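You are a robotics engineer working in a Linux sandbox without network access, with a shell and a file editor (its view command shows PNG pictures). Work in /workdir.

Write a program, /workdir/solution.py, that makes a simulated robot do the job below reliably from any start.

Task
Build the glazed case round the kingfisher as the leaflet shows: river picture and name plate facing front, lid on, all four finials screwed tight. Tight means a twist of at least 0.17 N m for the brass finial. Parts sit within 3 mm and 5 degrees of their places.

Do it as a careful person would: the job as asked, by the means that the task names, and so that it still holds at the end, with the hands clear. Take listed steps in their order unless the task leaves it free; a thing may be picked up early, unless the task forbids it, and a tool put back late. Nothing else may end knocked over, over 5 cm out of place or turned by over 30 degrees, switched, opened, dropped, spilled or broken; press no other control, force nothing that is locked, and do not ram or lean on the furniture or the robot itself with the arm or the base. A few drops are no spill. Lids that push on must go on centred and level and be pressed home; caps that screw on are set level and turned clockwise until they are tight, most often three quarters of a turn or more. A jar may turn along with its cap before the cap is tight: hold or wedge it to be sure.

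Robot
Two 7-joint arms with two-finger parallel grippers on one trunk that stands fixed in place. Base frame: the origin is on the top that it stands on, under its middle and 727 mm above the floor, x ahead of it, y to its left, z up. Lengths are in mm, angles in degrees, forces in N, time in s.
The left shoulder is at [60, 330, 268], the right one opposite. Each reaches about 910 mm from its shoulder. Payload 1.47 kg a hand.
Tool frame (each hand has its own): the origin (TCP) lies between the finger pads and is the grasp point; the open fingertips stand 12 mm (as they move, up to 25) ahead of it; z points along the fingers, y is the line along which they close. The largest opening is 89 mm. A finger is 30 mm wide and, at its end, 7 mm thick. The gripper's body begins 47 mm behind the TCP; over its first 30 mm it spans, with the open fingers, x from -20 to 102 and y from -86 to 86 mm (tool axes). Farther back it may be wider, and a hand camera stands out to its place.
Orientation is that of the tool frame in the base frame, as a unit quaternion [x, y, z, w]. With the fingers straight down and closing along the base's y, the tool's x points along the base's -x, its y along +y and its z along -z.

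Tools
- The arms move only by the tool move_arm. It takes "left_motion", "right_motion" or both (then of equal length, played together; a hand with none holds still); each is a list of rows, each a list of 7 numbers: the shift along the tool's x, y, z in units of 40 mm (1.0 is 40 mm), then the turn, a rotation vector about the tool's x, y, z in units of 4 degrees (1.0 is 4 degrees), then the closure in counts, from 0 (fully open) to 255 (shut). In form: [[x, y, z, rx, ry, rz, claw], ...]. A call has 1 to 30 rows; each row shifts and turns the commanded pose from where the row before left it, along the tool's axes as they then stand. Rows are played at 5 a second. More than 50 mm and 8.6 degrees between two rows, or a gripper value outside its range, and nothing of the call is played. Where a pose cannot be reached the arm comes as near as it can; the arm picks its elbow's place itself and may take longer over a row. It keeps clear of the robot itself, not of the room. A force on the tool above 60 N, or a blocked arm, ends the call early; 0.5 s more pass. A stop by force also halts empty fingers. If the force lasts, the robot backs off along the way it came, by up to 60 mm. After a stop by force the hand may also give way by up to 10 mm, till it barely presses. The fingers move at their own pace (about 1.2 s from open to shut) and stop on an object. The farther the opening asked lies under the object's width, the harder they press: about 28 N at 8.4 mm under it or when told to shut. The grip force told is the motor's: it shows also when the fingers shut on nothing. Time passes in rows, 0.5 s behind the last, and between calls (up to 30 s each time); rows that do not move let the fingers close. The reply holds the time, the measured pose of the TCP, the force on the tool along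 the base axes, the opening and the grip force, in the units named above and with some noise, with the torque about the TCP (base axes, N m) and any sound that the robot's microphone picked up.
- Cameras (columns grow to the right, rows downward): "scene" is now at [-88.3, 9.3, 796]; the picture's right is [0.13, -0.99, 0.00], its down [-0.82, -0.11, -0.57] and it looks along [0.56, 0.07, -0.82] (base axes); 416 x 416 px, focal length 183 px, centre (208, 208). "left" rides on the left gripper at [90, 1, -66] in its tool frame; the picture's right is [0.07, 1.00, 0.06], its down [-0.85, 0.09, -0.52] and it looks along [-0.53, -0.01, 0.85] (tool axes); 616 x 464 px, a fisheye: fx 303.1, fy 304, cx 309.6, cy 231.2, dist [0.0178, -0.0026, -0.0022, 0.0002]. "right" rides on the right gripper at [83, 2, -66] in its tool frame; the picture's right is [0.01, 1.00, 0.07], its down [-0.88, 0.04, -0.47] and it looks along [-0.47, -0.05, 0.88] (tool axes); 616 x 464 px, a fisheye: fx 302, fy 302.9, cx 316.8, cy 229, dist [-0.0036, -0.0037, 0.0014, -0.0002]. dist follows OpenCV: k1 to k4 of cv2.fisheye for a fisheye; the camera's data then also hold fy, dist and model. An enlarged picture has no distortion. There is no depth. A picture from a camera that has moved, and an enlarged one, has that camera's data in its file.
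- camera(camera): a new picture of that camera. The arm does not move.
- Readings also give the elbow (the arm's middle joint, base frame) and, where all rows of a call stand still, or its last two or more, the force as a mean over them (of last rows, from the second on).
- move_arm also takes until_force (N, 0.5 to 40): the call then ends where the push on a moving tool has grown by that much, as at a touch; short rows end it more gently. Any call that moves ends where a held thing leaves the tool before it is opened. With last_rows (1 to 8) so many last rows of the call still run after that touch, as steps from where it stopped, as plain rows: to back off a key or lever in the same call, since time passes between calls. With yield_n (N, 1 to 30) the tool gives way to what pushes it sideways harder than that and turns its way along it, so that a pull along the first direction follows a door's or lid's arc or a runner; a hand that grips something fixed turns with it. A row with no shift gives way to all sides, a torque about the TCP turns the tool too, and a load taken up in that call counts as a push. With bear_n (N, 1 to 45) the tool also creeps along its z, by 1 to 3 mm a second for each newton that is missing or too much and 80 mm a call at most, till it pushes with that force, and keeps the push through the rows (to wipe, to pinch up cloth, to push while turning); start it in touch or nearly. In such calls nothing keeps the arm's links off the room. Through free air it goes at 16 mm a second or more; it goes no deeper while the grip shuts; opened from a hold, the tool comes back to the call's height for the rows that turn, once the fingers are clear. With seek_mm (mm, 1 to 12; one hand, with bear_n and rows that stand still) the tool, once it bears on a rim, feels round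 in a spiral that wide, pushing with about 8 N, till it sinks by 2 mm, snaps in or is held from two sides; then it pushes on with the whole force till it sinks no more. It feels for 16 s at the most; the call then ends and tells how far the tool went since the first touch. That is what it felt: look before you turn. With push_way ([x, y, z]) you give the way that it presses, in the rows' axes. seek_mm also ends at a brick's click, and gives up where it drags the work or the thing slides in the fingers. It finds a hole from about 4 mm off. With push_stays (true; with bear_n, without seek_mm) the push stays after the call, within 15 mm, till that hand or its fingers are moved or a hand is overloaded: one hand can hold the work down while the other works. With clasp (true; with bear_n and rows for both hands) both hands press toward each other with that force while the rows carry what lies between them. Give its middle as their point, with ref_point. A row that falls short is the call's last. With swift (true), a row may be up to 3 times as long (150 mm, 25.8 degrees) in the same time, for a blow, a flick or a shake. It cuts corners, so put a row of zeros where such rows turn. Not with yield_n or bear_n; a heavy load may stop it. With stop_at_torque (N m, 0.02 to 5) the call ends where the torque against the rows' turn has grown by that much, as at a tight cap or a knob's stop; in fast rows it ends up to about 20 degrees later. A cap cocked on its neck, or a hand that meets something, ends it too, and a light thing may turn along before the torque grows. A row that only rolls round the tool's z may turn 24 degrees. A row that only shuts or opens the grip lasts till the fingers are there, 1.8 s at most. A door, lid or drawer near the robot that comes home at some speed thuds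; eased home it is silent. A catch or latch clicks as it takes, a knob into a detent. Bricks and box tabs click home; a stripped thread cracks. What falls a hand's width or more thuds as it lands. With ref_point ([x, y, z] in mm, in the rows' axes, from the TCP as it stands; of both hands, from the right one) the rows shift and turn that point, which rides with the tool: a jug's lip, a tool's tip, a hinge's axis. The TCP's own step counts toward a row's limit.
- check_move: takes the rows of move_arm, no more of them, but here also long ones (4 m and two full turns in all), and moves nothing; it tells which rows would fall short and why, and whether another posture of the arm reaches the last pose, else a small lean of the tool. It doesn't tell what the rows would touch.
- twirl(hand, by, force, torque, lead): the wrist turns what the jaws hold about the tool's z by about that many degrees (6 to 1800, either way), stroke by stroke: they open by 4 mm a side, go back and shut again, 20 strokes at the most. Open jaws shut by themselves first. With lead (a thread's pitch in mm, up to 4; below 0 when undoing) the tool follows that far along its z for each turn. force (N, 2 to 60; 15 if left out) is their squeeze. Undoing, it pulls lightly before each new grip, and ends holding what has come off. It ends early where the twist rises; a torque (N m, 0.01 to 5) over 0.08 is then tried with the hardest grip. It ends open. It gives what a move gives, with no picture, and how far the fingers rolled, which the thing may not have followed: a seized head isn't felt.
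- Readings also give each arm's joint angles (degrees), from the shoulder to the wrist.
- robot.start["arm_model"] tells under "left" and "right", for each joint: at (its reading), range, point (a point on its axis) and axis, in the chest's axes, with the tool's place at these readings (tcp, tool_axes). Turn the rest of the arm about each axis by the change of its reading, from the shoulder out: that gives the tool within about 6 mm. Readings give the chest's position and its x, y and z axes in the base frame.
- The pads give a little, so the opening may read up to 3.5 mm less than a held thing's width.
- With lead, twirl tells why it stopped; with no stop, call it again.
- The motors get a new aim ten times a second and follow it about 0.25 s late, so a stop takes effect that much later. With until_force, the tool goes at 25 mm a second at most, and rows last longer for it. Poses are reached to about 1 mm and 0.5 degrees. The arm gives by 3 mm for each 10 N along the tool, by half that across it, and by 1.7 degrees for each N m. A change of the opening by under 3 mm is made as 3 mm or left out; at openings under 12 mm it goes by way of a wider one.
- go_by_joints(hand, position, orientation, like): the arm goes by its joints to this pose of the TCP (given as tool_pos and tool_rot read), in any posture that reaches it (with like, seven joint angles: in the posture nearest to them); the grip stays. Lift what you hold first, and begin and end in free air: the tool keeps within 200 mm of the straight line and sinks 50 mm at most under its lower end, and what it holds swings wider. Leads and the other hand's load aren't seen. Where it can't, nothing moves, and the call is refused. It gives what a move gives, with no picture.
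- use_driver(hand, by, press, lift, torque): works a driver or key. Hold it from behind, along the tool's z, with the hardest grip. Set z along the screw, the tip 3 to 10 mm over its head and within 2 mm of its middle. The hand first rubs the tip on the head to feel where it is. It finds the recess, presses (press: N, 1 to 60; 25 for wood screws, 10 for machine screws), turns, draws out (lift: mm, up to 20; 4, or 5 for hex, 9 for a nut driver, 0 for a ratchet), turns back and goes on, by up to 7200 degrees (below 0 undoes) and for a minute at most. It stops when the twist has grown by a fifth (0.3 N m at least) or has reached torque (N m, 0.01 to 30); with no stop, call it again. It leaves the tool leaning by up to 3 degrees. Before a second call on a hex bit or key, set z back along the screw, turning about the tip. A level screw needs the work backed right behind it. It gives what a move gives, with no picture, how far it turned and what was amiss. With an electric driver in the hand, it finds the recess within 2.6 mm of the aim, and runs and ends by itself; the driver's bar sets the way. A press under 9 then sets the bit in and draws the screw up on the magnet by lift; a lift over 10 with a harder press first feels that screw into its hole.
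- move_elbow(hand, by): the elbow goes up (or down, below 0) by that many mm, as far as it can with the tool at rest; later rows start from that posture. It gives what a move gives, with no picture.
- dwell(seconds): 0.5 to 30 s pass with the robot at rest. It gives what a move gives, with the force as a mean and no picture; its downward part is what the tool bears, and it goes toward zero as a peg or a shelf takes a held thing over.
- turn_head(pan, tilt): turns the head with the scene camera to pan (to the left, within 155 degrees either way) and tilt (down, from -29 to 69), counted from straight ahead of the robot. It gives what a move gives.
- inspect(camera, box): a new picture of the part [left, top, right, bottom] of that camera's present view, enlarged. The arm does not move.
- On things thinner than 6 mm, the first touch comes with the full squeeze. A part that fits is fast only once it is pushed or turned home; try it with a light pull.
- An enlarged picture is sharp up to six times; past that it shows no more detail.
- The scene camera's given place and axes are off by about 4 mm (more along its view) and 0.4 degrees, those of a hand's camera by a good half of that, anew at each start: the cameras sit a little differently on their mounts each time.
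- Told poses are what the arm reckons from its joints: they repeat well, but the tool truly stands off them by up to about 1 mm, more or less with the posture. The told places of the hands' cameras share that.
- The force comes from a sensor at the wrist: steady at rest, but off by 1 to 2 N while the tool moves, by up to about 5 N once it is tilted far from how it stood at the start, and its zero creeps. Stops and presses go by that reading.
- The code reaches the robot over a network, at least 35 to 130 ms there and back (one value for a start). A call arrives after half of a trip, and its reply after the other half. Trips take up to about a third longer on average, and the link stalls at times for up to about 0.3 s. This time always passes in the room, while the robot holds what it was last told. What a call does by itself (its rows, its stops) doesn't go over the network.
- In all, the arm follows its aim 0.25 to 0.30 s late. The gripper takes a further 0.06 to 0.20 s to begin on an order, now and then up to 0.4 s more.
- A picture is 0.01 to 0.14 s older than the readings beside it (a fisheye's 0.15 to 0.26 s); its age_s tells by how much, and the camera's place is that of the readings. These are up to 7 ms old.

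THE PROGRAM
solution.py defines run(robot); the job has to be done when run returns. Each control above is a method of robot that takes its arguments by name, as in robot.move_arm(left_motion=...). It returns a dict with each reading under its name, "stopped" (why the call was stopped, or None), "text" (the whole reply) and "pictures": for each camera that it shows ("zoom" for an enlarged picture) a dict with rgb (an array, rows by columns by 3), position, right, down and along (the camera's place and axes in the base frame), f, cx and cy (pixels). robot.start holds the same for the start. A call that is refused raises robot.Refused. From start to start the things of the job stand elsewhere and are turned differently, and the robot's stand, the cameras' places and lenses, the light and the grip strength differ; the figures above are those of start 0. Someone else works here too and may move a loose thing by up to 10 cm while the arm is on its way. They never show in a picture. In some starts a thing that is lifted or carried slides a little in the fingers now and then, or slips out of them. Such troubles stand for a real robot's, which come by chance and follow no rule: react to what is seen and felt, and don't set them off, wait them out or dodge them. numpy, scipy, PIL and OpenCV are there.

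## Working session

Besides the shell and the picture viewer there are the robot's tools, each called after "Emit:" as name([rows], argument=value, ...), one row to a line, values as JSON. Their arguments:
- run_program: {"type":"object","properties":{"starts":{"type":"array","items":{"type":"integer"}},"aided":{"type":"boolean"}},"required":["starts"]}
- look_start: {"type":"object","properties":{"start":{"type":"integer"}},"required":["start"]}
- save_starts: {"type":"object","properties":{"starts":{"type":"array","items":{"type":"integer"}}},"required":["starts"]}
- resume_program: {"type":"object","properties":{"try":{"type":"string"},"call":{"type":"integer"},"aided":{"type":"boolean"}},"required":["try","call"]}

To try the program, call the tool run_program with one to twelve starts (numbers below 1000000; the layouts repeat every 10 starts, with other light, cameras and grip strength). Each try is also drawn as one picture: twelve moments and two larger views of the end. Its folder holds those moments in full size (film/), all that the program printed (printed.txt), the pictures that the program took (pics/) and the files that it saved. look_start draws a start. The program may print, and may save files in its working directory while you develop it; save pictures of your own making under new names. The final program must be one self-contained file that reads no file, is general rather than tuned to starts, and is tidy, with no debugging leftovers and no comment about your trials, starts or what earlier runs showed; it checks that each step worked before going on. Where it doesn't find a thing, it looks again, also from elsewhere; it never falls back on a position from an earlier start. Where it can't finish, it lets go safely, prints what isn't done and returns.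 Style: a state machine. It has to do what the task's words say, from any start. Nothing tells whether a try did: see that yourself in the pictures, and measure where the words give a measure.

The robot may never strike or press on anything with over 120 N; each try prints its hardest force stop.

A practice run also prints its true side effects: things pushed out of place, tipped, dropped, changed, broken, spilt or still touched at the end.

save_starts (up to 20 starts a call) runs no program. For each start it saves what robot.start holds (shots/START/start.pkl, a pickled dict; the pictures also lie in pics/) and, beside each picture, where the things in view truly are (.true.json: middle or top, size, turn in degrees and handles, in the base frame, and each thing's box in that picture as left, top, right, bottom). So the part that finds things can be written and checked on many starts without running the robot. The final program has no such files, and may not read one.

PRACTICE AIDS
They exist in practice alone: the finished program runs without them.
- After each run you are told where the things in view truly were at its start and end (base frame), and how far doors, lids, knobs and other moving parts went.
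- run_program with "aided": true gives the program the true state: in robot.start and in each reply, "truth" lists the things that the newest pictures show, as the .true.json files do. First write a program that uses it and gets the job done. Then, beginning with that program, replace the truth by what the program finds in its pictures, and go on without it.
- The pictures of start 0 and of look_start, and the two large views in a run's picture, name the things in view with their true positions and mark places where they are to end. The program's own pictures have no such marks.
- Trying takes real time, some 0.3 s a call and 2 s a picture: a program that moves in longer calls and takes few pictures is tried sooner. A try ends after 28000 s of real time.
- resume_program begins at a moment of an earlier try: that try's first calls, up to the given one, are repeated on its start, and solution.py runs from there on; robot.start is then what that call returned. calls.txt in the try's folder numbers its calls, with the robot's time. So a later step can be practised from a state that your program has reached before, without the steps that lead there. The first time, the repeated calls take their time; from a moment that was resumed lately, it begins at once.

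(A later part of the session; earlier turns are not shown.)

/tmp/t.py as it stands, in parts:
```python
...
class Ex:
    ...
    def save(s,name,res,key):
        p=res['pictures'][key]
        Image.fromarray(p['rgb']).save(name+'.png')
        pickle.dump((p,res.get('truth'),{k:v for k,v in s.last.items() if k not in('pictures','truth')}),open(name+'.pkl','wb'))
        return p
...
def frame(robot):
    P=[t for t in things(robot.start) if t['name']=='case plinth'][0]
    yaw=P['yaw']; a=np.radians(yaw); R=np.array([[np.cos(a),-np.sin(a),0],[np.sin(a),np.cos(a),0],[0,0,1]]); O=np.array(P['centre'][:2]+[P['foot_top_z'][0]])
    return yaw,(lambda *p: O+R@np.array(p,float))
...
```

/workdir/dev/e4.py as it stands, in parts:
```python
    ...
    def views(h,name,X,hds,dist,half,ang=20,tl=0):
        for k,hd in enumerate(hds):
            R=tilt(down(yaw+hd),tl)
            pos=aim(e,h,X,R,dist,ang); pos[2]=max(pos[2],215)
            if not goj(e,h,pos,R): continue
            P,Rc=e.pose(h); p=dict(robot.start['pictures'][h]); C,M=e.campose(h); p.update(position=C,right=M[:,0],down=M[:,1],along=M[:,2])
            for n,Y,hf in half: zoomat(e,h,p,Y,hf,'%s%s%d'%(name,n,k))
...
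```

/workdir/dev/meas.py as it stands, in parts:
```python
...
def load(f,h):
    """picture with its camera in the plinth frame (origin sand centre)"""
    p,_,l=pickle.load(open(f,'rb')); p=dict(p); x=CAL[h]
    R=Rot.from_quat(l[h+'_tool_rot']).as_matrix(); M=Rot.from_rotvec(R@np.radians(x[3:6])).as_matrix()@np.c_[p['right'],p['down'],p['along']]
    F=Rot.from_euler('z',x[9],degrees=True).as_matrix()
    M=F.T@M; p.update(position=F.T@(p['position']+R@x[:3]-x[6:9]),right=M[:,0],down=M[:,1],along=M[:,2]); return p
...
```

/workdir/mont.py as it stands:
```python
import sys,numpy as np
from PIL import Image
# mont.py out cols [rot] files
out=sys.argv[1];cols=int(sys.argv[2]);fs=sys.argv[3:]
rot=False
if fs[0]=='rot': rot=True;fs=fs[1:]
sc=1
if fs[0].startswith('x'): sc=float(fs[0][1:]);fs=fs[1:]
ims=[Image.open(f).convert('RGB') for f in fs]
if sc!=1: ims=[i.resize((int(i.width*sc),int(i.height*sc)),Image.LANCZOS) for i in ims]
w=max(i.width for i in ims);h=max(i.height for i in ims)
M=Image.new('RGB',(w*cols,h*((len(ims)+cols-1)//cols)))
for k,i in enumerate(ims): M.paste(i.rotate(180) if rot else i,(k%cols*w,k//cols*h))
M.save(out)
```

View /workdir/pics/m.png

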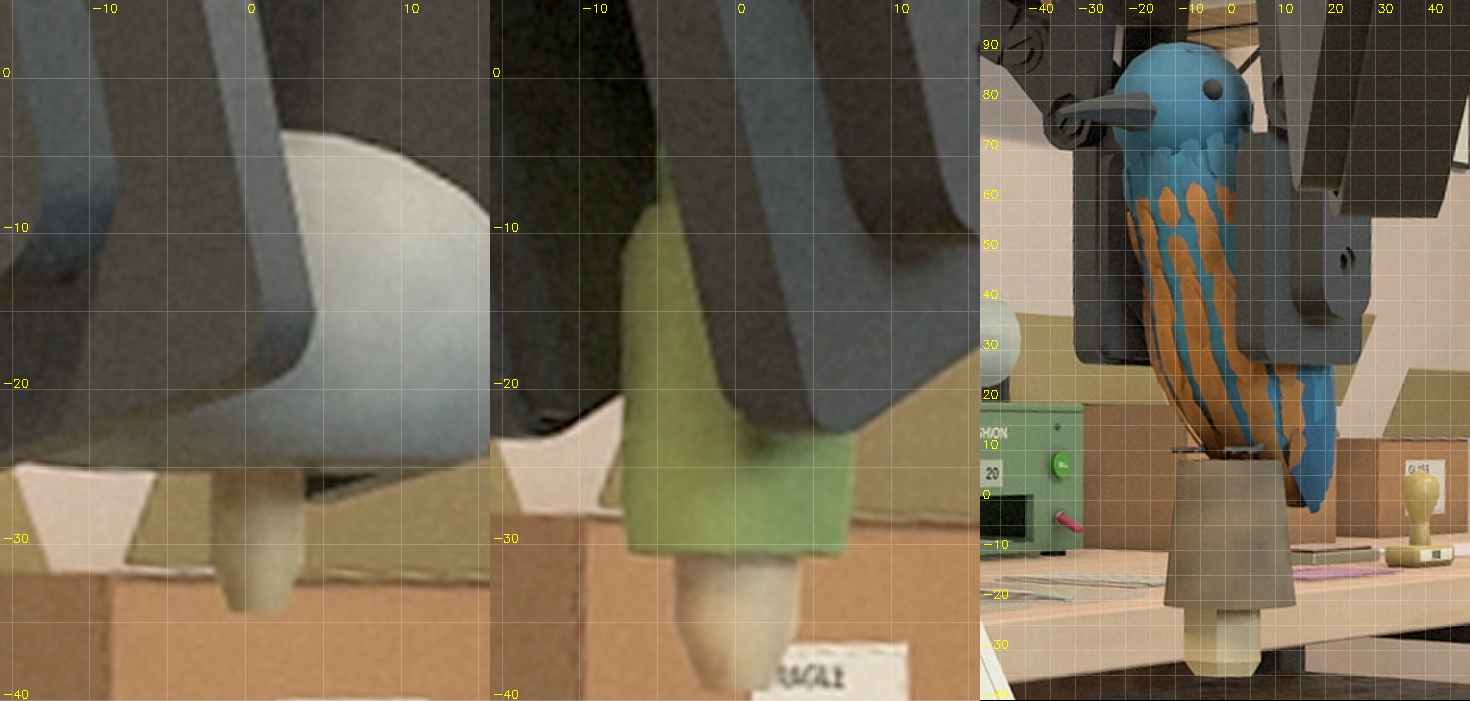

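View /workdir/pics/m2.png

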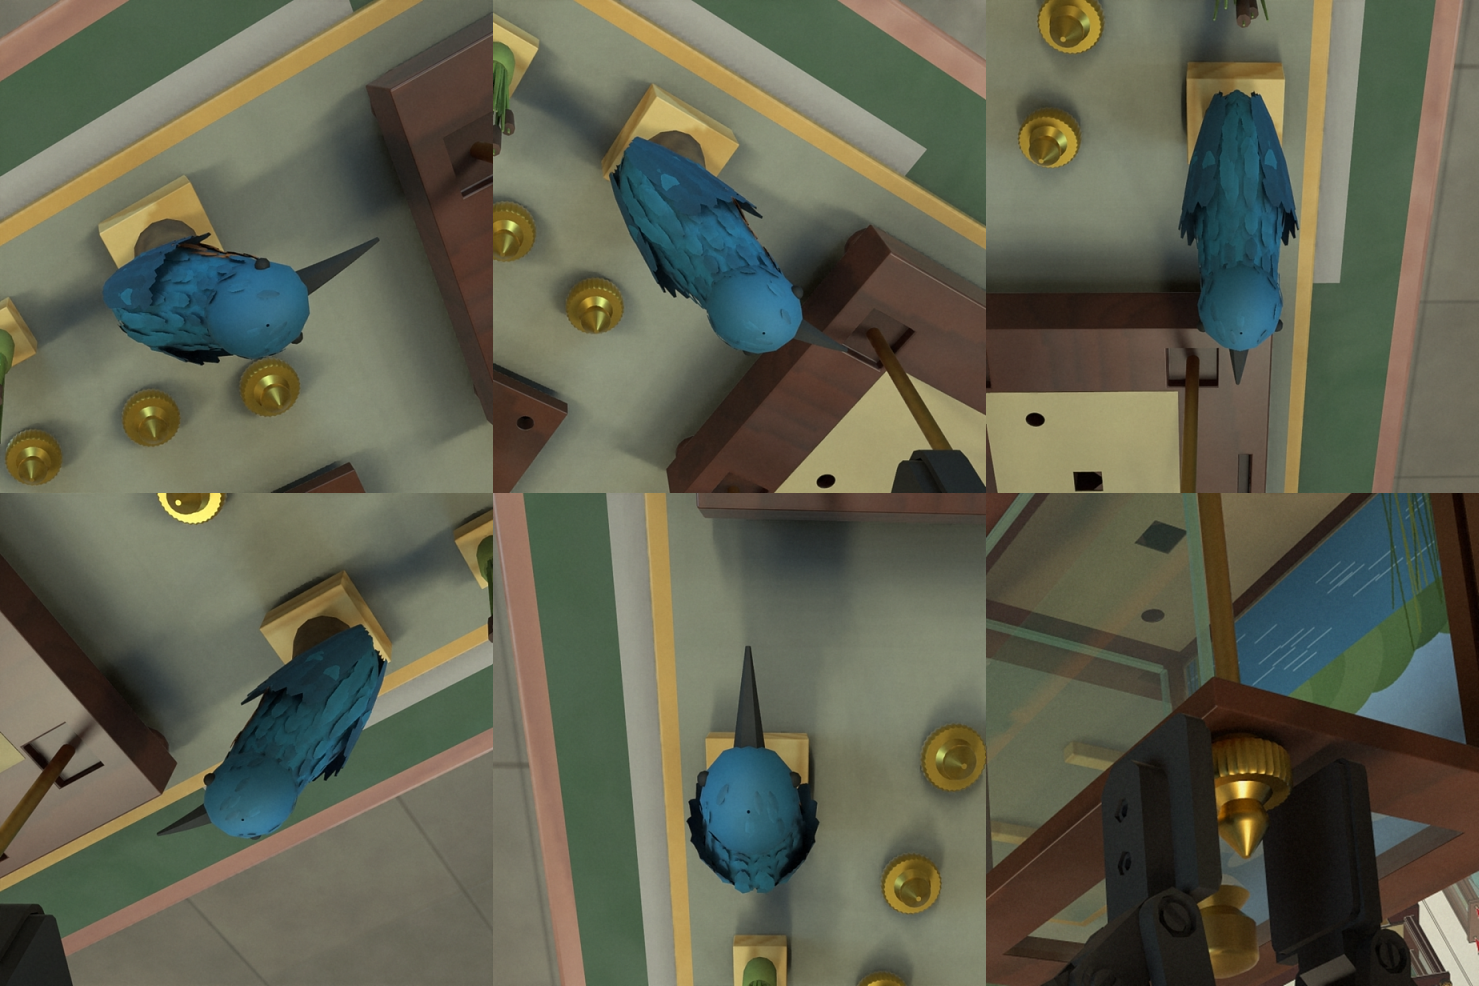

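```bash
mkdir -p /workdir/src && cd /workdir && cat > src/a_geometry.py <<'E'
"""Build the glazed case round the kingfisher.

Every part has a solid model whose edges are fitted to pictures of the hand cameras. One hand
fetches a part and holds it over its place, the other looks on from the side, and the part is
lowered by touch. Lengths are in mm, angles in degrees, poses are 4 x 4 matrices in the base frame.
"""
import itertools
from dataclasses import dataclass, field

import cv2
import numpy as np
from scipy.spatial import ConvexHull
from scipy.spatial.transform import Rotation

# ---------------------------------------------------------------------------------- geometry

UP = np.array([0.0, 0.0, 1.0])


def pose(position=(0, 0, 0), yaw=0.0, pitch=0.0, roll=0.0):
    matrix = np.eye(4)
    matrix[:3, :3] = Rotation.from_euler("ZYX", [yaw, pitch, roll], degrees=True).as_matrix()
    matrix[:3, 3] = position
    return matrix


def twist(step):
    """The pose of a shift (first three numbers) and a rotation vector (last three)."""
    matrix = np.eye(4)
    matrix[:3, :3] = cv2.Rodrigues(np.radians(np.asarray(step[3:6], float)))[0]
    matrix[:3, 3] = step[:3]
    return matrix


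def fingers_down(position, heading, lean=0.0):
    """A tool pose with the camera's side toward heading; the fingers lean that way by lean."""
    return pose(position, heading, -lean, 180)


def inverse(matrix):
    return np.linalg.inv(matrix)


def apply(matrix, points):
    return np.asarray(points, float) @ matrix[:3, :3].T + matrix[:3, 3]


def shifted(matrix, shift):
    moved = matrix.copy()
    moved[:3, 3] += shift
    return moved


def at_height(matrix, z):
    return shifted(matrix, UP * (z - matrix[2, 3]))


def heading_of(vector):
    return np.degrees(np.arctan2(vector[1], vector[0]))


def direction(heading):
    return np.array([np.cos(np.radians(heading)), np.sin(np.radians(heading)), 0.0])


def length(vectors):
    return np.linalg.norm(vectors, axis=-1)


def unit(vectors):
    return vectors / np.maximum(length(vectors), 1e-9)[..., None]


def turn_between(a, b):
    """The rotation vector, in the axes of pose a, that turns it into pose b."""
    return Rotation.from_matrix(a[:3, :3].T @ b[:3, :3]).as_rotvec(degrees=True)


def tilt_of(matrix):
    return np.degrees(np.arccos(np.clip(matrix[2, 2], -1, 1)))


def box(half_x, half_y, bottom, top, at=(0, 0)):
    corners = itertools.product((-half_x, half_x), (-half_y, half_y), (bottom, top))
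    return np.array(list(corners), float) + (*at, 0)


def lathe(*profile, at=(0, 0), sides=24):
    """The corners of a round solid, from (radius, height) pairs."""
    ring = np.array([direction(360 * k / sides) for k in range(sides)])
    return np.vstack([ring * radius + (*at, z) for radius, z in profile])


def egg(centre, half, pitch=0.0):
    ball = lathe(*[direction(a)[:2] for a in range(-80, 81, 20)], sides=18)
    return apply(pose(centre, 0, pitch), ball * half)


def hull_edges(hull, spacing=3.0):
    """Samples of a convex solid's edges: rows of point, tangent and the two faces' normals."""
    rows = []
    for face, (corners, neighbours) in enumerate(zip(hull.simplices, hull.neighbors)):
        for opposite, other in enumerate(neighbours):
            normals = hull.equations[[face, other], :3]
            if other > face and normals[0] @ normals[1] < 0.9999:
                a, b = hull.points[np.delete(corners, opposite)]
                count = int(np.ceil(length(b - a) / spacing))
                rows += [[a + (b - a) * (k + 0.5) / count, b - a, *normals] for k in range(count)]
    rows = np.array(rows)
    rows[:, 1] = unit(rows[:, 1])
    return rows


def hull_planes(hull):
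    return np.unique(hull.equations.round(5), axis=0)


def hull_skin(hull, spacing=6.0):
    """Points all over a convex solid's faces."""
    points = []
    for a, b, c in hull.points[hull.simplices]:
        count = int(np.ceil(max(length(b - a), length(c - a), length(c - b)) / spacing))
        u, v = np.triu_indices(count + 1)
        points.append(a + np.outer(v - u, b - a) / count + np.outer(u, c - a) / count)
    points = np.vstack([hull.points] + points)
    return points[np.unique((2 * points / spacing).round(), axis=0, return_index=True)[1]]


def outside(planes, points):
    """How far the points lie outside each of the planes."""
    return points @ planes[:, :3].T + planes[:, 3]


class Shape:
    """A union of convex solids, with holes cut in; blurs are solids with no crisp outline."""

    def __init__(self, solids, cuts=(), blurs=(), scale=1.0):
        solids, cuts, blurs = ([ConvexHull(p * scale) for p in group] for group in (solids, cuts, blurs))
        self.planes = [hull_planes(hull) for hull in solids + blurs]
        self.skin = np.vstack([hull_skin(hull) for hull in solids + blurs])
        self.low, self.high = self.skin.min(0), self.skin.max(0)
        self.middle = (self.low + self.high) / 2
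        edges = np.vstack([hull_edges(hull) for hull in solids])
        for cut in cuts:
            edges = edges[outside(hull_planes(cut), edges[:, 0]).max(1) > 0.01]
        for cut, planes in itertools.product(cuts, self.planes):
            rim = hull_edges(cut)
            gaps = outside(planes, rim[:, 0])
            rim[:, 2] = rim[:, 3] = planes[gaps.argmax(1), :3]
            on_one_face = (gaps.max(1) < 0.01) & ((gaps > -0.01).sum(1) == 1)
            edges = np.vstack([edges, rim[on_one_face]])
        self.edges = edges[self.gap(edges[:, 0]) > -0.05]
        bend = (self.edges[:, 2] * self.edges[:, 3]).sum(1)
        self.sharp = (bend < 0.75) | (bend > 0.9999)

    def gap(self, points):
        """About how far the points lie from the shape; below zero inside it."""
        return np.min([outside(planes, points).max(1) for planes in self.planes], axis=0)

    def hides(self, points, eye, grow=-0.1):
        """Which of the points the shape, grown by so much, hides from the eye."""
        hidden = np.zeros(len(points), bool)
        for planes in self.planes:
            start, end = outside(planes, points) - grow, outside(planes, eye) - grow
            crossing = start / np.where(start == end, 1e-9, start - end)
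            enter = np.where(start > end, crossing, 0).max(1)
            leave = np.where(start < end, crossing, 1).min(1)
            hidden |= np.maximum(enter, 0) < np.minimum(leave, 1)
        return hidden

    def outline(self, eye):
        """Points and tangents of the edges that show from the eye."""
        facing = ((eye - self.edges[:, :1]) * self.edges[:, 2:]).sum(2) > 0
        edges = self.edges[(facing[:, 0] != facing[:, 1]) | (facing[:, 0] & self.sharp)]
        edges = edges[~self.hides(edges[:, 0], eye)]
        return edges[:, 0], edges[:, 1]


E
cat > src/c_vision.py <<'E'
# ---------------------------------------------------------------------------------- pictures

class View:
    """An enlarged picture, with the poses of its camera and of the tool that carries it."""

    def __init__(self, picture, camera, tool, screens=()):
        self.camera, self.tool = camera, tool
        self.screens = list(screens)
        self.focal = picture["f"]
        self.centre = np.array([picture["cx"], picture["cy"]])
        self.image = cv2.GaussianBlur((np.asarray(picture["rgb"], np.float32) / 255) ** 0.7, (0, 0), 0.9)
        self.size = np.array(self.image.shape[1::-1])
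        self.slopes = [cv2.Sobel(self.image, -1, *order, scale=1 / 8) for order in ((1, 0), (0, 1))]
        self.grain = max(3 * np.median(length(self.slopes[0][::4, ::4])), 0.004)

    @property
    def eye(self):
        return self.camera[:3, 3]

    def project(self, points):
        local = (points - self.eye) @ self.camera[:3, :3]
        return self.centre + self.focal * local[..., :2] / np.maximum(local[..., 2:], 1.0)

    def covers(self, pixels):
        return ((pixels > 3) & (pixels < self.size - 4)).all(-1)

    def colours(self, points):
        """The colours at those of the points that lie in the picture."""
        pixels = self.project(points)
        columns, rows = pixels[self.covers(pixels)].round().astype(int).T
        return self.image[rows, columns]

    def shows(self, points, screens=()):
        """Which points lie in the picture and behind neither a hand nor a (shape, pose) of screens."""
        shown = self.covers(self.project(points))
        for shape, place in self.screens + list(screens):
            back = inverse(place)
            shown[shown] = ~shape.hides(apply(back, points[shown]), apply(back, self.eye), 0.6)
        return shown


def sample(image, pixels):
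    return cv2.remap(image, pixels.astype(np.float32), None, cv2.INTER_LINEAR)


class Track:
    """The edges that a picture shows near the outline that a shape is expected to have in it."""

    PEAKS = 6

    def __init__(self, view, shape, place, reach, screens):
        self.view = view
        points, tangents = shape.outline(apply(inverse(place), view.eye))
        world = apply(place, points)
        pixels = view.project(world)
        along = view.project(apply(place, points + tangents)) - pixels
        zoom = view.focal / np.maximum((world - view.eye) @ view.camera[:3, 2], 1.0)
        keep = view.shows(world, screens) & (length(along) > 0.15 * zoom)
        self.points, self.pixels, self.zoom = points[keep], pixels[keep], zoom[keep]
        along = unit(along[keep])
        self.normals = along[:, ::-1] * (-1, 1)
        self.offsets = self.weights = np.zeros((0, self.PEAKS))
        if keep.any():
            self.scan(along, int(np.clip(reach * np.median(self.zoom), self.PEAKS, 90)))

    def scan(self, along, span):
        """Keep the strongest edges across the outline: their offsets in mm, and weights up to 1."""
        steps = np.arange(-span, span + 1)
        normals, along = self.normals[:, None], along[:, None]
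        lines = self.pixels[:, None] + steps[:, None] * normals
        dx, dy = (sum(sample(slope, lines + k * along) for k in (-2, 0, 2)) / 3 for slope in self.view.slopes)
        across = length(dx * normals[..., :1] + dy * normals[..., 1:])
        askew = length(dx * along[..., :1] + dy * along[..., 1:])[:, 1:-1]
        before, here, after = across[:, :-2], across[:, 1:-1], across[:, 2:]
        peak = (here > before) & (here >= after)
        between = peak * (after - before) / np.maximum(4 * here - 2 * before - 2 * after, 1e-9)
        weights = peak * here ** 2 / (here ** 2 + 6 * askew ** 2 + 1e-12) * here / (here + self.view.grain)
        weights *= here > 0.5 * self.view.grain
        best = np.argsort(-weights, axis=1)[:, :self.PEAKS]
        self.weights = np.take_along_axis(weights, best, 1)
        self.offsets = np.take_along_axis(steps[1:-1] + between, best, 1) / self.zoom[:, None]

    def motion(self, place):
        """How far, in mm, each piece of the outline moves sideways when the shape goes to place."""
        return ((self.view.project(apply(place, self.points)) - self.pixels) * self.normals).sum(1) / self.zoom


def align(views, shape, model, spread, reach, screens=(), slack=0.2):
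    """Find the numbers x for which the shape, at model(x, view), lies on the edges of all views.

    spread tells how far each number may be from zero, slack how far the true thing may differ
    from its shape. Returns x and the share of the outline that was found in the pictures.
    """
    spread = np.asarray(spread, float)
    x, support = np.zeros(len(spread)), 0.0
    guesses = np.random.default_rng(0).uniform(-1, 1, (600, len(x)))
    for span in (reach, 1.0 + slack):
        tracks = [Track(view, shape, model(x * spread, view), span, screens) for view in views]
        offsets = np.vstack([track.offsets for track in tracks])
        weights = np.vstack([track.weights for track in tracks])
        if len(offsets) < 12:
            return x * spread, 0.0
        sharpest = np.hypot(slack, 0.6 / np.concatenate([track.zoom for track in tracks]))[:, None]
        jacobian = np.transpose([
            np.concatenate([track.motion(model((x + step) * spread, track.view)) for track in tracks]) / 0.01
            for step in 0.01 * np.eye(len(x))])

        def settle(step, blur):
            while True:
                width = np.hypot(blur, sharpest)
                misses = offsets - (jacobian @ step)[:, None]
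                pull = weights * np.exp(-0.5 * (misses / width) ** 2)
                if blur < 0.01:
                    return np.minimum(pull.max(1) / 0.6, 1).mean(), step
                pull /= (pull.sum(1, keepdims=True) + 0.2) * (2 * width) ** 2
                stiffness = jacobian.T * pull.sum(1) @ jacobian + np.eye(len(x))
                step = step + np.linalg.solve(stiffness, jacobian.T @ (pull * misses).sum(1) - x - step)
                blur *= 0.75

        results = [settle(np.zeros(len(x)), blur) for blur in (span / 2, 0.3)]
        if span > 2:
            few = slice(None, None, 1 + len(offsets) // 250)
            misses = offsets[few] - (guesses @ jacobian[few].T)[..., None]
            scores = (weights[few] / (1 + (5 * misses / span) ** 2)).max(2).sum(1)
            results += [settle(guesses[k], span / 5) for k in np.argsort(-scores)[:4]]
        support, step = max(results, key=lambda result: result[0] - 0.005 * length(x + result[1]) ** 2)
        x = x + step
    return x * spread, support


def refine(views, shape, place, spread, reach, screens=(), slack=0.2, pivot=None):
    """Fit a pose that may be off by spread (three shifts, three turns) in the frame of pivot."""
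    pivot = pose(apply(place, shape.middle)) if pivot is None else pivot
    inner = inverse(pivot) @ place
    x, support = align(views, shape, lambda x, _: pivot @ twist(x) @ inner, spread, reach, screens, slack)
    return pivot @ twist(x) @ inner, support


E
cat > dev/lib.py <<'E'
import sys,pickle,glob,time,os
import numpy as np, cv2
from PIL import Image
np.set_printoptions(precision=2,suppress=True,linewidth=170)
for f in sorted(glob.glob('/workdir/src/[a-y]_*.py')): exec(compile(open(f).read(),f,'exec'))
def overlay(v,items,screens=(),crop=None,size=500):
    im=np.clip(v.image*255,0,255).astype(np.uint8); P=[]
    for shape,place in items:
        t=Track(v,shape,place,1.5,screens)
        if len(t.points): P.append((t.pixels,t.normals,(t.weights*np.exp(-.5*(t.offsets/np.hypot(.2,.6/t.zoom)[:,None])**2)).max(1)))
    o=np.zeros(2);w=616
    if crop and P:
        A=np.vstack([p[0] for p in P]); w=int(min(616,(A.max(0)-A.min(0)).max()*1.15+20)); o=np.clip((A.max(0)+A.min(0))/2-w/2,0,616-w).astype(int)
    o=o.astype(int);k=size/w; im=cv2.resize(im[o[1]:o[1]+w,o[0]:o[0]+w],(size,size),interpolation=cv2.INTER_CUBIC if k>1 else cv2.INTER_AREA)
    for px,n,g in P:
        for p,q in zip(px,g): cv2.circle(im,tuple(int(round(c*16)) for c in (p-o+.5)*k-.5),12,(0,255,0) if q>.3 else (255,0,255),-1,cv2.LINE_AA,4)
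    return im
def show(ims,cols,f='pics/m.png'):
    h=max(i.shape[0] for i in ims);w=max(i.shape[1] for i in ims); M=np.zeros((h*((len(ims)+cols-1)//cols),w*cols,3),np.uint8)
    for k,i in enumerate(ims): M[k//cols*h:k//cols*h+i.shape[0],k%cols*w:k%cols*w+i.shape[1]]=i
    Image.fromarray(M).save(f)
CAL=pickle.load(open('/workdir/dev/cal7.pkl','rb'))
def old(f,h,cal=True):
    """exploration picture as a View in design units, plinth frame, z=0 on the tray"""
    p,_,l=pickle.load(open(f,'rb')); x=CAL[h]
    T=np.eye(4);T[:3,:3]=Rotation.from_quat(l[h+'_tool_rot']).as_matrix();T[:3,3]=l[h+'_tool_pos']
    C=np.eye(4);C[:3,:3]=np.c_[p['right'],p['down'],p['along']];C[:3,3]=p['position']
    if not cal: return View(p,C,T)
    C[:3,:3]=Rotation.from_rotvec(T[:3,:3]@np.radians(x[3:6])).as_matrix()@C[:3,:3]; C[:3,3]+=T[:3,:3]@x[:3]
    K=inverse(pose(x[6:9],x[9])); C=K@C;T=K@T
    for M in(C,T): M[:3,3]=M[:3,3]/.928+UP*38
    return View(p,C,T)
E
cat > dev/m5.py <<'E'
exec(open('dev/lib.py').read())
RODS=[(85,52),(-85,52),(-85,-52),(85,-52)]
t=time.time()
pl=Shape([box(108,80,8,37.4,(0,-8)),box(71,45,37.3,38)]+[lathe((3,33),(3,184),(2,185.6),at=r,sides=16) for r in RODS],
  [lathe((3.4,30),(3.4,38),at=(-42,-12)),lathe((4.4,30),(4.4,38),at=(54,22)),box(6.9,6.9,30,38,(12,0)),box(28.9,3.3,30,37.4,(0,-77.1))]+[box(11.9,11.9,33,37.4,r) for r in RODS])
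print(time.time()-t,len(pl.edges),len(pl.skin))
ims=[]
for f,h in [('006_start7/cwleft0','left'),('006_start7/cwleft5','left'),('006_start7/czright2','right'),('006_start7/czleft6','left'),('007_start7/aking1','left'),('007_start7/cpane1','right')]:
    v=old(f'runs/{f}.pkl',h); t=time.time(); P,s=refine([v],pl,pose((2,-1,0),1),(4,4,.1,.01,.01,2),5); print(P[:3,3],heading_of(P[:,0]),s,v.grain,time.time()-t)
    ims.append(overlay(v,[(pl,P)],crop=True,size=620))
show(ims,3)
E
python dev/m5.py
```

```text
0.12509703636169434 4338 8048
[-0.07  0.3  -0.04] -0.0003765488941819179 0.8480892775947276 0.012215752 0.04734206199645996
[ 0.21 -0.4  -0.13] -0.032826884572586076 0.772658960870968 0.014266791 0.03688931465148926
[-0.2   0.05 -0.11] 0.0015481389844155143 0.8208545404419828 0.010361655 0.04053306579589844
[ 0.28  0.11 -0.11] 0.013303631536212715 0.9264778582828804 0.0069325455 0.026566028594970703
[-0.14  1.21 -0.01] -0.10228103736578255 0.7206517602814887 0.0093773175 0.024019479751586914
[ 0.79 -0.31  0.03] 0.08828292388536978 0.7735807684447613 0.013495146 0.02802562713623047
```

View /workdir/pics/m.png

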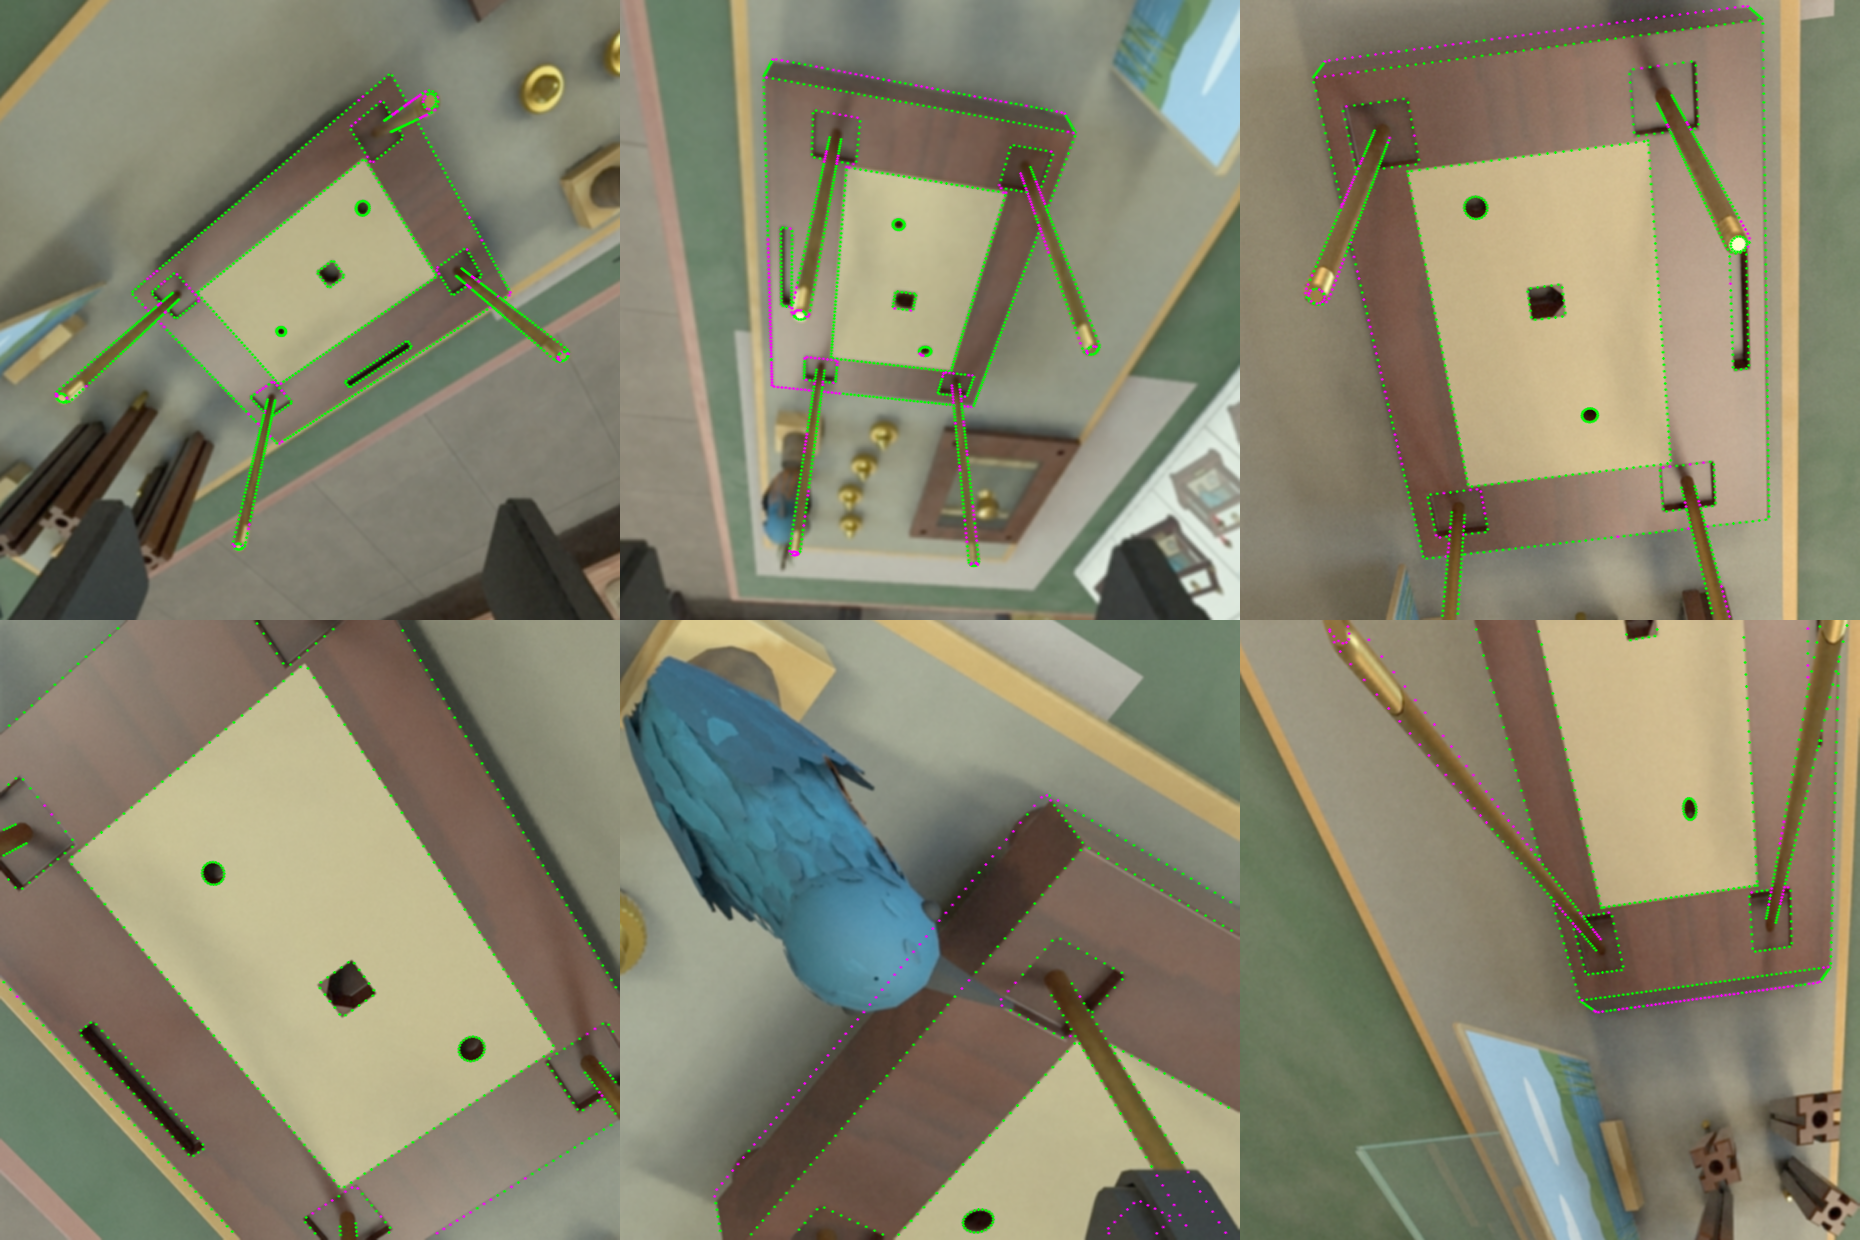

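```bash
cd /workdir && cat > dev/m6.py <<'E'
exec(open('dev/lib.py').read())
RODS=[(85,52),(-85,52),(-85,-52),(85,-52)]
def plinth(s,b=8,top=185.6): return Shape([box(108,80,b,37.4,(0,-8)),box(71,45,37.3,38)]+[lathe((3,33),(3,top-1.6),(2,top),at=r,sides=16) for r in RODS],
  [lathe((3.4,30),(3.4,38),at=(-42,-12)),lathe((4.4,30),(4.4,38),at=(54,22)),box(6.9,6.9,30,38,(12,0)),box(28.9,3.3,30,37.4,(0,-77.1))]+[box(11.9,11.9,33,37.4,r) for r in RODS],scale=s)
pl=plinth(.928); P0=pose((439.5,34.5,4),44.2)
for h in('left','right'):
  print(h,CAL[h][:10])
  for name,fs in [('all',[f'c{c}{h}{k}' for c in 'wz' for k in range(8)]),('w',[f'cw{h}{k}' for k in range(8)]),('z',[f'cz{h}{k}' for k in range(8)]),('w0-3',[f'cw{h}{k}' for k in range(4)]),('w4-7',[f'cw{h}{k}' for k in range(4,8)])]:
    V=[old(f'runs/006_start7/{f}.pkl',h,False) for f in fs]
    def model(x,v):
        K=pose(v.eye)@pose(); K[:3,:3]=v.tool[:3,:3]
        return K@inverse(twist(x[:6]))@inverse(K)@P0@pose(x[6:9],x[9])@np.diag([1+x[10]]*3+[1])
    t=time.time(); x,s=align(V,pl,model,[3,3,3,.4,.4,.4,3,3,3,1,.02],6)
    print(name,x[:6],(P0@pose(x[6:9]))[:3,3],'%.2f %.4f %.2f %.1fs'%(44.2+x[9],.928*(1+x[10]),s,time.time()-t))
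    if name=='all':
        for v in V:
            T=model(x,v); y,s=align([v],pl,lambda y,_:T@twist(y),[1,1,1,.4,.4,.4],2); y2,s2=align([v],pl,lambda y,_:T@pose(y),[1,1,1],2); print('    ',v.tool[:3,3].round(),round(heading_of(v.tool[:,0])),round(180-tilt_of(v.tool)),v.focal,y,round(s,2),y2,round(s2,2))
E
python dev/m6.py
```

```text
left [ -0.21  -0.63   0.29   0.06   0.11   0.05 439.66  34.66  39.    44.22]
all [-0.01 -0.5   0.64  0.07  0.02  0.07] [439.69  34.67   4.21] 44.21 0.9251 0.83 0.4s
     [445.  20. 251.] 97 0 272.3 [-0.12  0.41  0.14  0.11  0.12 -0.05] 0.87 [-0.02  0.26  0.09] 0.86
     [435.  30. 251.] 7 0 271.2 [ 0.26 -0.03  0.17  0.08  0.02 -0.01] 0.84 [ 0.29 -0.13  0.21] 0.84
     [512. -20. 333.] -38 0 277.4 [ 0.29  0.    0.08  0.06 -0.03 -0.04] 0.81 [ 0.26 -0.06  0.07] 0.81
     [421.  50. 234.] -38 20 281.5 [ 0.14 -0.12  0.25 -0.01 -0.08  0.05] 0.82 [ 0.05 -0.1   0.24] 0.82
     [445.  41. 251.] -83 0 274.1 [-0.   -0.24 -0.19 -0.11  0.08 -0.01] 0.81 [ 0.1  -0.11 -0.27] 0.81
     [394. -38. 274.] -128 20 274.2 [ 0.12 -0.27 -0.52 -0.01  0.08 -0.01] 0.79 [ 0.22 -0.26 -0.56] 0.79
     [455.  30. 250.] -173 0 274.2 [-0.04  0.04 -0.21  0.03  0.2   0.  ] 0.85 [ 0.23 -0.01 -0.32] 0.84
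     [342.  16. 240.] -173 0 187.3 [-0.65  0.03 -0.48  0.07  0.19 -0.04] 0.75 [-0.4  -0.07 -0.71] 0.74
     [445.  20. 251.] 97 0 928.5 [-0.04  0.07  0.16  0.06  0.    0.03] 0.94 [-0.04  0.03  0.12] 0.94
     [435.  30. 251.] 7 0 937.3 [ 0.02 -0.23  0.48 -0.11 -0.03 -0.01] 0.97 [ 0.   -0.16  0.43] 0.97
     [512. -20. 333.] -38 0 990.5 [-0.18 -0.02  0.5   0.02  0.08  0.  ] 0.92 [-0.09 -0.05  0.56] 0.91
     [421.  50. 234.] -38 20 992.0 [-0.2  -0.05  0.33 -0.09  0.07  0.03] 0.95 [-0.16  0.    0.3 ] 0.94
     [445.  41. 251.] -83 0 942.4 [-0.05  0.03 -0.1  -0.04  0.08  0.  ] 0.95 [ 0.02  0.1  -0.24] 0.95
     [394. -38. 274.] -128 20 938.6 [-0.13 -0.12  0.08 -0.01  0.12 -0.02] 0.93 [ 0.04 -0.1  -0.07] 0.92
     [455.  30. 250.] -173 0 932.2 [ 0.22  0.22  0.07  0.19  0.15 -0.  ] 0.95 [ 0.32  0.11 -0.07] 0.95
     [342.  16. 240.] -173 0 964.9 [ 0.13 -0.28 -0.61 -0.04  0.15  0.01] 0.88 [ 0.31 -0.27 -0.73] 0.87
w [ 0.17 -0.81  0.3   0.   -0.01 -0.03] [439.72  34.73   4.03] 44.30 0.9265 0.80 0.2s
z [ 0.11 -0.57  0.75  0.06 -0.    0.07] [439.68  34.65   4.25] 44.21 0.9250 0.90 0.2s
w0-3 [-0.55 -0.85  1.58 -0.05  0.03  0.06] [439.7   34.59   4.26] 44.18 0.9227 0.83 0.1s
w4-7 [ 0.84 -1.18 -0.43 -0.01 -0.13 -0.16] [439.89  34.73   3.99] 44.44 0.9286 0.80 0.1s
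right [ -2.89  -1.27   0.87  -0.04   0.3    0.05 439.05  34.05  39.38  44.17]
all [-2.04 -0.65  1.49  0.08  0.07  0.01] [439.1   34.06   4.81] 44.18 0.9243 0.80 0.4s
     [451.  46. 253.] -92 0 316.8 [-0.21 -0.07  0.07  0.02  0.33  0.03] 0.85 [ 0.16 -0.06 -0.12] 0.81
     [429.  36. 253.] -2 0 316.5 [ 0.15 -0.1   0.11 -0.09  0.2   0.04] 0.87 [ 0.37 -0.    0.13] 0.85
     [498.  87. 336.] 43 0 331.2 [-0.33  0.47  0.13  0.11  0.18 -0.04] 0.77 [-0.07  0.3   0.38] 0.77
     [414.   8. 235.] 43 20 316.7 [ 0.1  -0.08  0.17 -0.06  0.11 -0.01] 0.85 [0.24 0.02 0.19] 0.84
     [439.  14. 253.] 88 0 316.5 [0.05 0.24 0.15 0.07 0.05 0.02] 0.86 [0.12 0.13 0.13] 0.86
     [386.  86. 278.] 133 20 316.9 [-0.26  0.36  0.03  0.13  0.13  0.02] 0.79 [-0.07  0.17 -0.06] 0.77
     [461.  24. 253.] 178 0 316.7 [-0.34 -0.02 -0.04  0.19  0.22  0.05] 0.85 [-0.03 -0.27 -0.29] 0.81
     [348.  28. 244.] 178 0 312.0 [-0.07 -0.12 -0.61  0.17  0.17  0.05] 0.76 [ 0.15 -0.33 -0.83] 0.75
     [451.  46. 253.] -92 0 984.1 [-0.22  0.07  0.18 -0.07  0.41  0.06] 0.98 [-0.04  0.14 -0.08] 0.97
     [429.  36. 253.] -2 0 977.2 [-0.06 -0.23  0.34 -0.25  0.13  0.03] 0.98 [-0.01 -0.11  0.29] 0.98
     [498.  87. 336.] 43 0 1043.0 [-0.39  0.01  0.58 -0.06  0.24  0.01] 0.86 [-0.05  0.06  0.97] 0.82
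     [414.   8. 235.] 43 20 1043.0 [-0.26 -0.26  0.21 -0.08  0.31 -0.02] 0.94 [-0.11 -0.24  0.23] 0.93
     [439.  14. 253.] 88 0 960.1 [ 0.14  0.1   0.37  0.12 -0.13  0.06] 0.96 [0.08 0.02 0.25] 0.95
     [386.  86. 278.] 133 20 964.2 [-0.09  0.27  0.24  0.3   0.13  0.09] 0.88 [ 0.05 -0.06 -0.07] 0.84
     [461.  24. 253.] 178 0 963.5 [-0.18  0.14 -0.01  0.36  0.28  0.04] 0.95 [-0.02 -0.05 -0.29] 0.93
     [348.  28. 244.] 178 0 1063.9 [ 0.16 -0.04 -0.6   0.23  0.16  0.04] 0.85 [ 0.4  -0.42 -1.08] 0.81
w [-1.92 -0.59  1.69  0.06  0.02  0.01] [439.21  34.12   4.82] 44.18 0.9239 0.79 0.2s
z [-2.51 -1.07  1.25  0.02  0.18  0.  ] [439.05  34.03   4.62] 44.21 0.9249 0.85 0.2s
w0-3 [-2.52 -0.59  2.1   0.15  0.09 -0.18] [439.3   34.16   5.59] 44.34 0.9205 0.82 0.1s
w4-7 [-1.32 -0.53  1.83  0.03 -0.12  0.06] [439.34  34.14   4.61] 44.18 0.9247 0.80 0.1s
```

```bash
cd /workdir && python - <<'E'
import pickle,numpy as np
np.set_printoptions(precision=1,suppress=True,linewidth=170)
st=pickle.load(open('shots/0/start.pkl','rb'))
print(st.keys()); print(st['arm_model']['right']); print({k:(v if k!='rgb' else v.shape) for k,v in st['pictures']['left'].items()}); print(st['text'][:1500])
import json
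for s in [0,1,2,3,5,6,7,8,9,10,11,12,13,15,16,17,18,19]:
    st=pickle.load(open(f'shots/{s}/start.pkl','rb'))
    P=[t for c in ['scene','left','right'] for t in json.load(open(f'shots/{s}/pics/000_{c}.true.json'))['things'] if t['name']=='case plinth'][0]
    print(s,P['centre'],P['yaw'],P['size'],P['foot_top_z'],st['left_tool_pos'],st['right_tool_pos'],np.round(st['left_joint angles']),np.round(st['right_joint angles']))
E
cat runs/009_start7/calls.txt | head -12 | cut -c1-250
```

```text
dict_keys(['stopped', 'text', 'time', 'left_tool_pos', 'left_tool_rot', 'left_ft_force', 'left_moment', 'left_width', 'left_finger_force', 'left_joint angles', 'left_elbow', 'right_tool_pos', 'right_tool_rot', 'right_ft_force', 'right_moment', 'right_width', 'right_finger_force', 'right_joint angles', 'right_elbow', 'chest position', 'chest axes', 'head pan, tilt', 'pictures', 'arm_model'])
{'at': [104.7, -41.62, -83.11, 106.12, -41.68, 82.39, -149.49], 'range': [[-175.0, 175.0], [-116.0, 118.0], [-175.0, 175.0], [-3.0, 181.0], [-175.0, 175.0], [-95.0, 178.0], [-175.0, 175.0]], 'point': [[60.0, -330.0, 0.0], [60.0, -330.0, 0.0], [109.4, -518.2, 219.1], [158.6, -500.5, 223.2], [483.8, -368.5, 235.7], [483.8, -368.5, 235.7], [549.4, -329.8, 138.8]], 'axis': [[0.0, 0.0, 1.0], [-0.9673, -0.2538, 0.0], [0.1686, -0.6425, 0.7475], [-0.3043, 0.6874, 0.6594], [0.8539, 0.5037, -0.131], [-0.5081, 0.8613, 0.0003], [0.001, 0.0009, -1.0]], 'slides': [False, False, False, False, False, False, False], 'tcp': [549.5, -329.7, -11.0], 'tool_axes': [[-1.0, -0.0004, -0.001], [-0.0004, 1.0, 0.0009], [0.001, 0.0009, -1.0]]}
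{'position': array([368.8, 657.9, 321.5]), 'right': array([-0.1,  1. , -0.1]), 'down': array([0.8, 0.1, 0.5]), 'along': array([ 0.5, -0. , -0.9]), 'f': 303.1, 'cx': 309.6, 'cy': 231.2, 'fy': 304.0, 'dist': array([ 0., -0., -0.,  0.]), 'model': 'fisheye', 'age_s': 0.193, 'rgb': (464, 616, 3)}
time: 0.0
left_tool_pos: [458.8, 657.8, 256.7]
left_tool_rot: [0.0, 1.0, 0.0, 0.0]
left_ft_force: [0.0, 0.0, 0.0]
left_moment: [0.0, 0.0, 0.0]
left_width: 88.8
left_finger_force: 0.1
left_joint angles: [-29.8, 8.0, -10.3, 102.6, 1.5, 69.5, 139.5]
left_elbow: [135.1, 384.0, 551.0]
right_tool_pos: [549.3, -329.7, 257.2]
right_tool_rot: [0.0, 1.0, 0.001, 0.001]
right_ft_force: [0.0, 0.0, 0.0]
right_moment: [0.0, 0.0, 0.0]
right_width: 88.8
right_finger_force: 0.0
right_joint angles: [104.7, -41.6, -83.1, 106.1, -41.7, 82.4, -149.5]
right_elbow: [159.0, -500.0, 490.9]
chest position: [0.1, -0.0, 267.8]
chest axes: [[1.0, 0.0, 0.0], [0.0, 1.0, 0.0], [0.0, 0.0, 1.0]]
head pan, tilt: [7.4, 55.5]
0 [525.0, 31.0, 88.0] 58.0 [201.0, 149.0, 173.0] [1.0, 175.0] [458.8, 657.8, 256.7] [549.3, -329.7, 257.2] [-30.   8. -10. 103.   2.  70. 140.] [ 105.  -42.  -83.  106.  -42.   82. -150.]
1 [451.0, -5.0, 92.0] 37.0 [207.0, 153.0, 178.0] [3.0, 181.0] [368.4, 133.7, 317.8] [665.4, -330.5, 216.5] [  53.  -23.  -17.  124.   -6.   78. -141.] [ -40.   41.   59.   81.  -35.   78. -160.]
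2 [535.0, -4.0, 88.0] 54.0 [201.0, 149.0, 173.0] [1.0, 175.0] [388.5, 560.4, 294.9] [549.6, -330.1, 294.2] [  9. -20. -38. 121. -12.  75. 156.] [ 106.  -44.  -79.  101.  -43.   90. -148.]
3 [456.0, 20.0, 88.0] 39.0 [207.0, 153.0, 178.0] [-1.0, 177.0] [367.3, 586.7, 305.2] [449.8, -216.3, 300.6] [-43. -15.   3. 120.   1.  75. 139.] [  92.  -35.  -59.  118.  -30.   83. -138.]
5 [436.0, 48.0, 91.0] 46.0 [201.0, 149.0, 173.0] [4.0, 177.0] [438.8, 680.3, 264.5] [348.4, -179.1, 329.0] [-45.   8.   3. 102.  -0.  71. 138.] [  61.  -34.  -25.  128.  -14.   84. -138.]
6 [442.0, -10.0, 89.0] 39.0 [201.0, 149.0, 173.0] [2.0, 175.0] [376.2, 108.5, 336.4] [434.5, -272.4, 327.5] [  50.  -18.  -13.  117.   -4.   81. -141.] [  84.  -42.  -53.  118.  -32.   90. -141.]
7 [445.0, 30.0, 90.0] 44.0 [200.0, 148.0, 172.0] [4.0, 176.0] [454.4, 663.0, 269.7] [433.9, -240.8, 297.9] [-31.   8. -10. 101.   1.  72. 139.] [  88.  -40.  -56.  122.  -32.   85. -137.]
8 [466.0, 7.0, 87.0] 48.0 [199.0, 148.0, 172.0] [2.0, 173.0] [383.9, 565.4, 365.8] [438.6, -233.5, 291.1] [-39. -15.   3. 110.   1.  85. 143.] [  89.  -39.  -57.  122.  -32.   83. -137.]
9 [538.0, 124.0, 87.0] 76.0 [201.0, 149.0, 173.0] [0.0, 173.0] [413.8, 206.6, 267.9] [382.2, -87.0, 308.3] [  92.  -43.  -56.  128.  -35.   82. -129.] [  45.  -15.   -7.  119.   -2.   76. -141.]
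10 [525.0, 31.0, 88.0] 58.0 [201.0, 149.0, 173.0] [1.0, 175.0] [379.7, 95.8, 304.4] [434.2, -330.5, 304.2] [  41.  -16.   -4.  121.   -1.   75. -143.] [  62.  -35.  -48.  124.  -25.   82. -156.]
11 [451.0, -5.0, 92.0] 37.0 [207.0, 153.0, 178.0] [3.0, 181.0] [388.3, 560.0, 311.3] [549.5, -329.8, 311.4] [-39. -15.   3. 119.   1.  76. 144.] [ 106.  -41.  -80.   98.  -40.   90. -150.]
12 [535.0, -4.0, 88.0] 54.0 [201.0, 149.0, 173.0] [1.0, 175.0] [482.9, 626.3, 306.4] [433.5, -330.2, 268.2] [ 10.  11. -50.  95.   8.  78. 139.] [-45. -26.  38. 130.  17.  72. 165.]
13 [456.0, 20.0, 88.0] 39.0 [207.0, 153.0, 178.0] [-1.0, 177.0] [367.4, 586.6, 329.0] [366.3, -138.1, 355.0] [-45. -15.   4. 116.   1.  79. 139.] [  58.  -24.  -20.  118.   -8.   85. -140.]
15 [436.0, 48.0, 91.0] 46.0 [201.0, 149.0, 173.0] [4.0, 177.0] [438.6, 680.0, 315.1] [414.5, -205.8, 277.5] [-43.   7.   0.  94.  -0.  79. 137.] [  65.  -26.  -39.  128.  -17.   74. -146.]
16 [442.0, -10.0, 89.0] 39.0 [201.0, 149.0, 173.0] [2.0, 175.0] [388.6, 558.9, 282.8] [399.3, -234.3, 313.2] [-41. -15.   5. 123.   2.  72. 144.] [  64.  -33.  -37.  126.  -19.   82. -145.]
17 [445.0, 30.0, 90.0] 44.0 [200.0, 148.0, 172.0] [4.0, 176.0] [366.1, 588.0, 336.3] [427.3, -250.0, 262.3] [-40. -15.   0. 115.   0.  80. 140.] [  87.  -44.  -57.  128.  -36.   81. -135.]
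18 [466.0, 7.0, 87.0] 48.0 [199.0, 148.0, 172.0] [2.0, 173.0] [383.9, 565.3, 342.2] [391.5, -247.0, 345.4] [-41. -15.   5. 114.   1.  81. 143.] [  64.  -35.  -36.  122.  -20.   88. -146.]
19 [538.0, 124.0, 87.0] 76.0 [201.0, 149.0, 173.0] [0.0, 173.0] [335.2, 202.2, 356.1] [365.9, -139.2, 336.2] [  52.  -36.  -18.  126.  -11.   89. -143.] [  59.  -25.  -21.  122.   -9.   82. -139.]
1 3.5 s go_by_joints
2 6.8 s go_by_joints
3 8.6 s move_arm
4 10.6 s move_arm
5 12.1 s move_arm
6 12.2 s inspect
7 14.1 s move_arm
8 15.7 s move_arm
9 17.7 s go_by_joints
10 18.8 s move_arm
11 18.9 s inspect
12 26.0 s move_arm
```

```bash
cd /workdir && python mont.py pics/m.png 3 x1.3 shots/{0,1,2,3,5,6,7,8,9}/pics/000_scene.png
```

```text
(no output)
```

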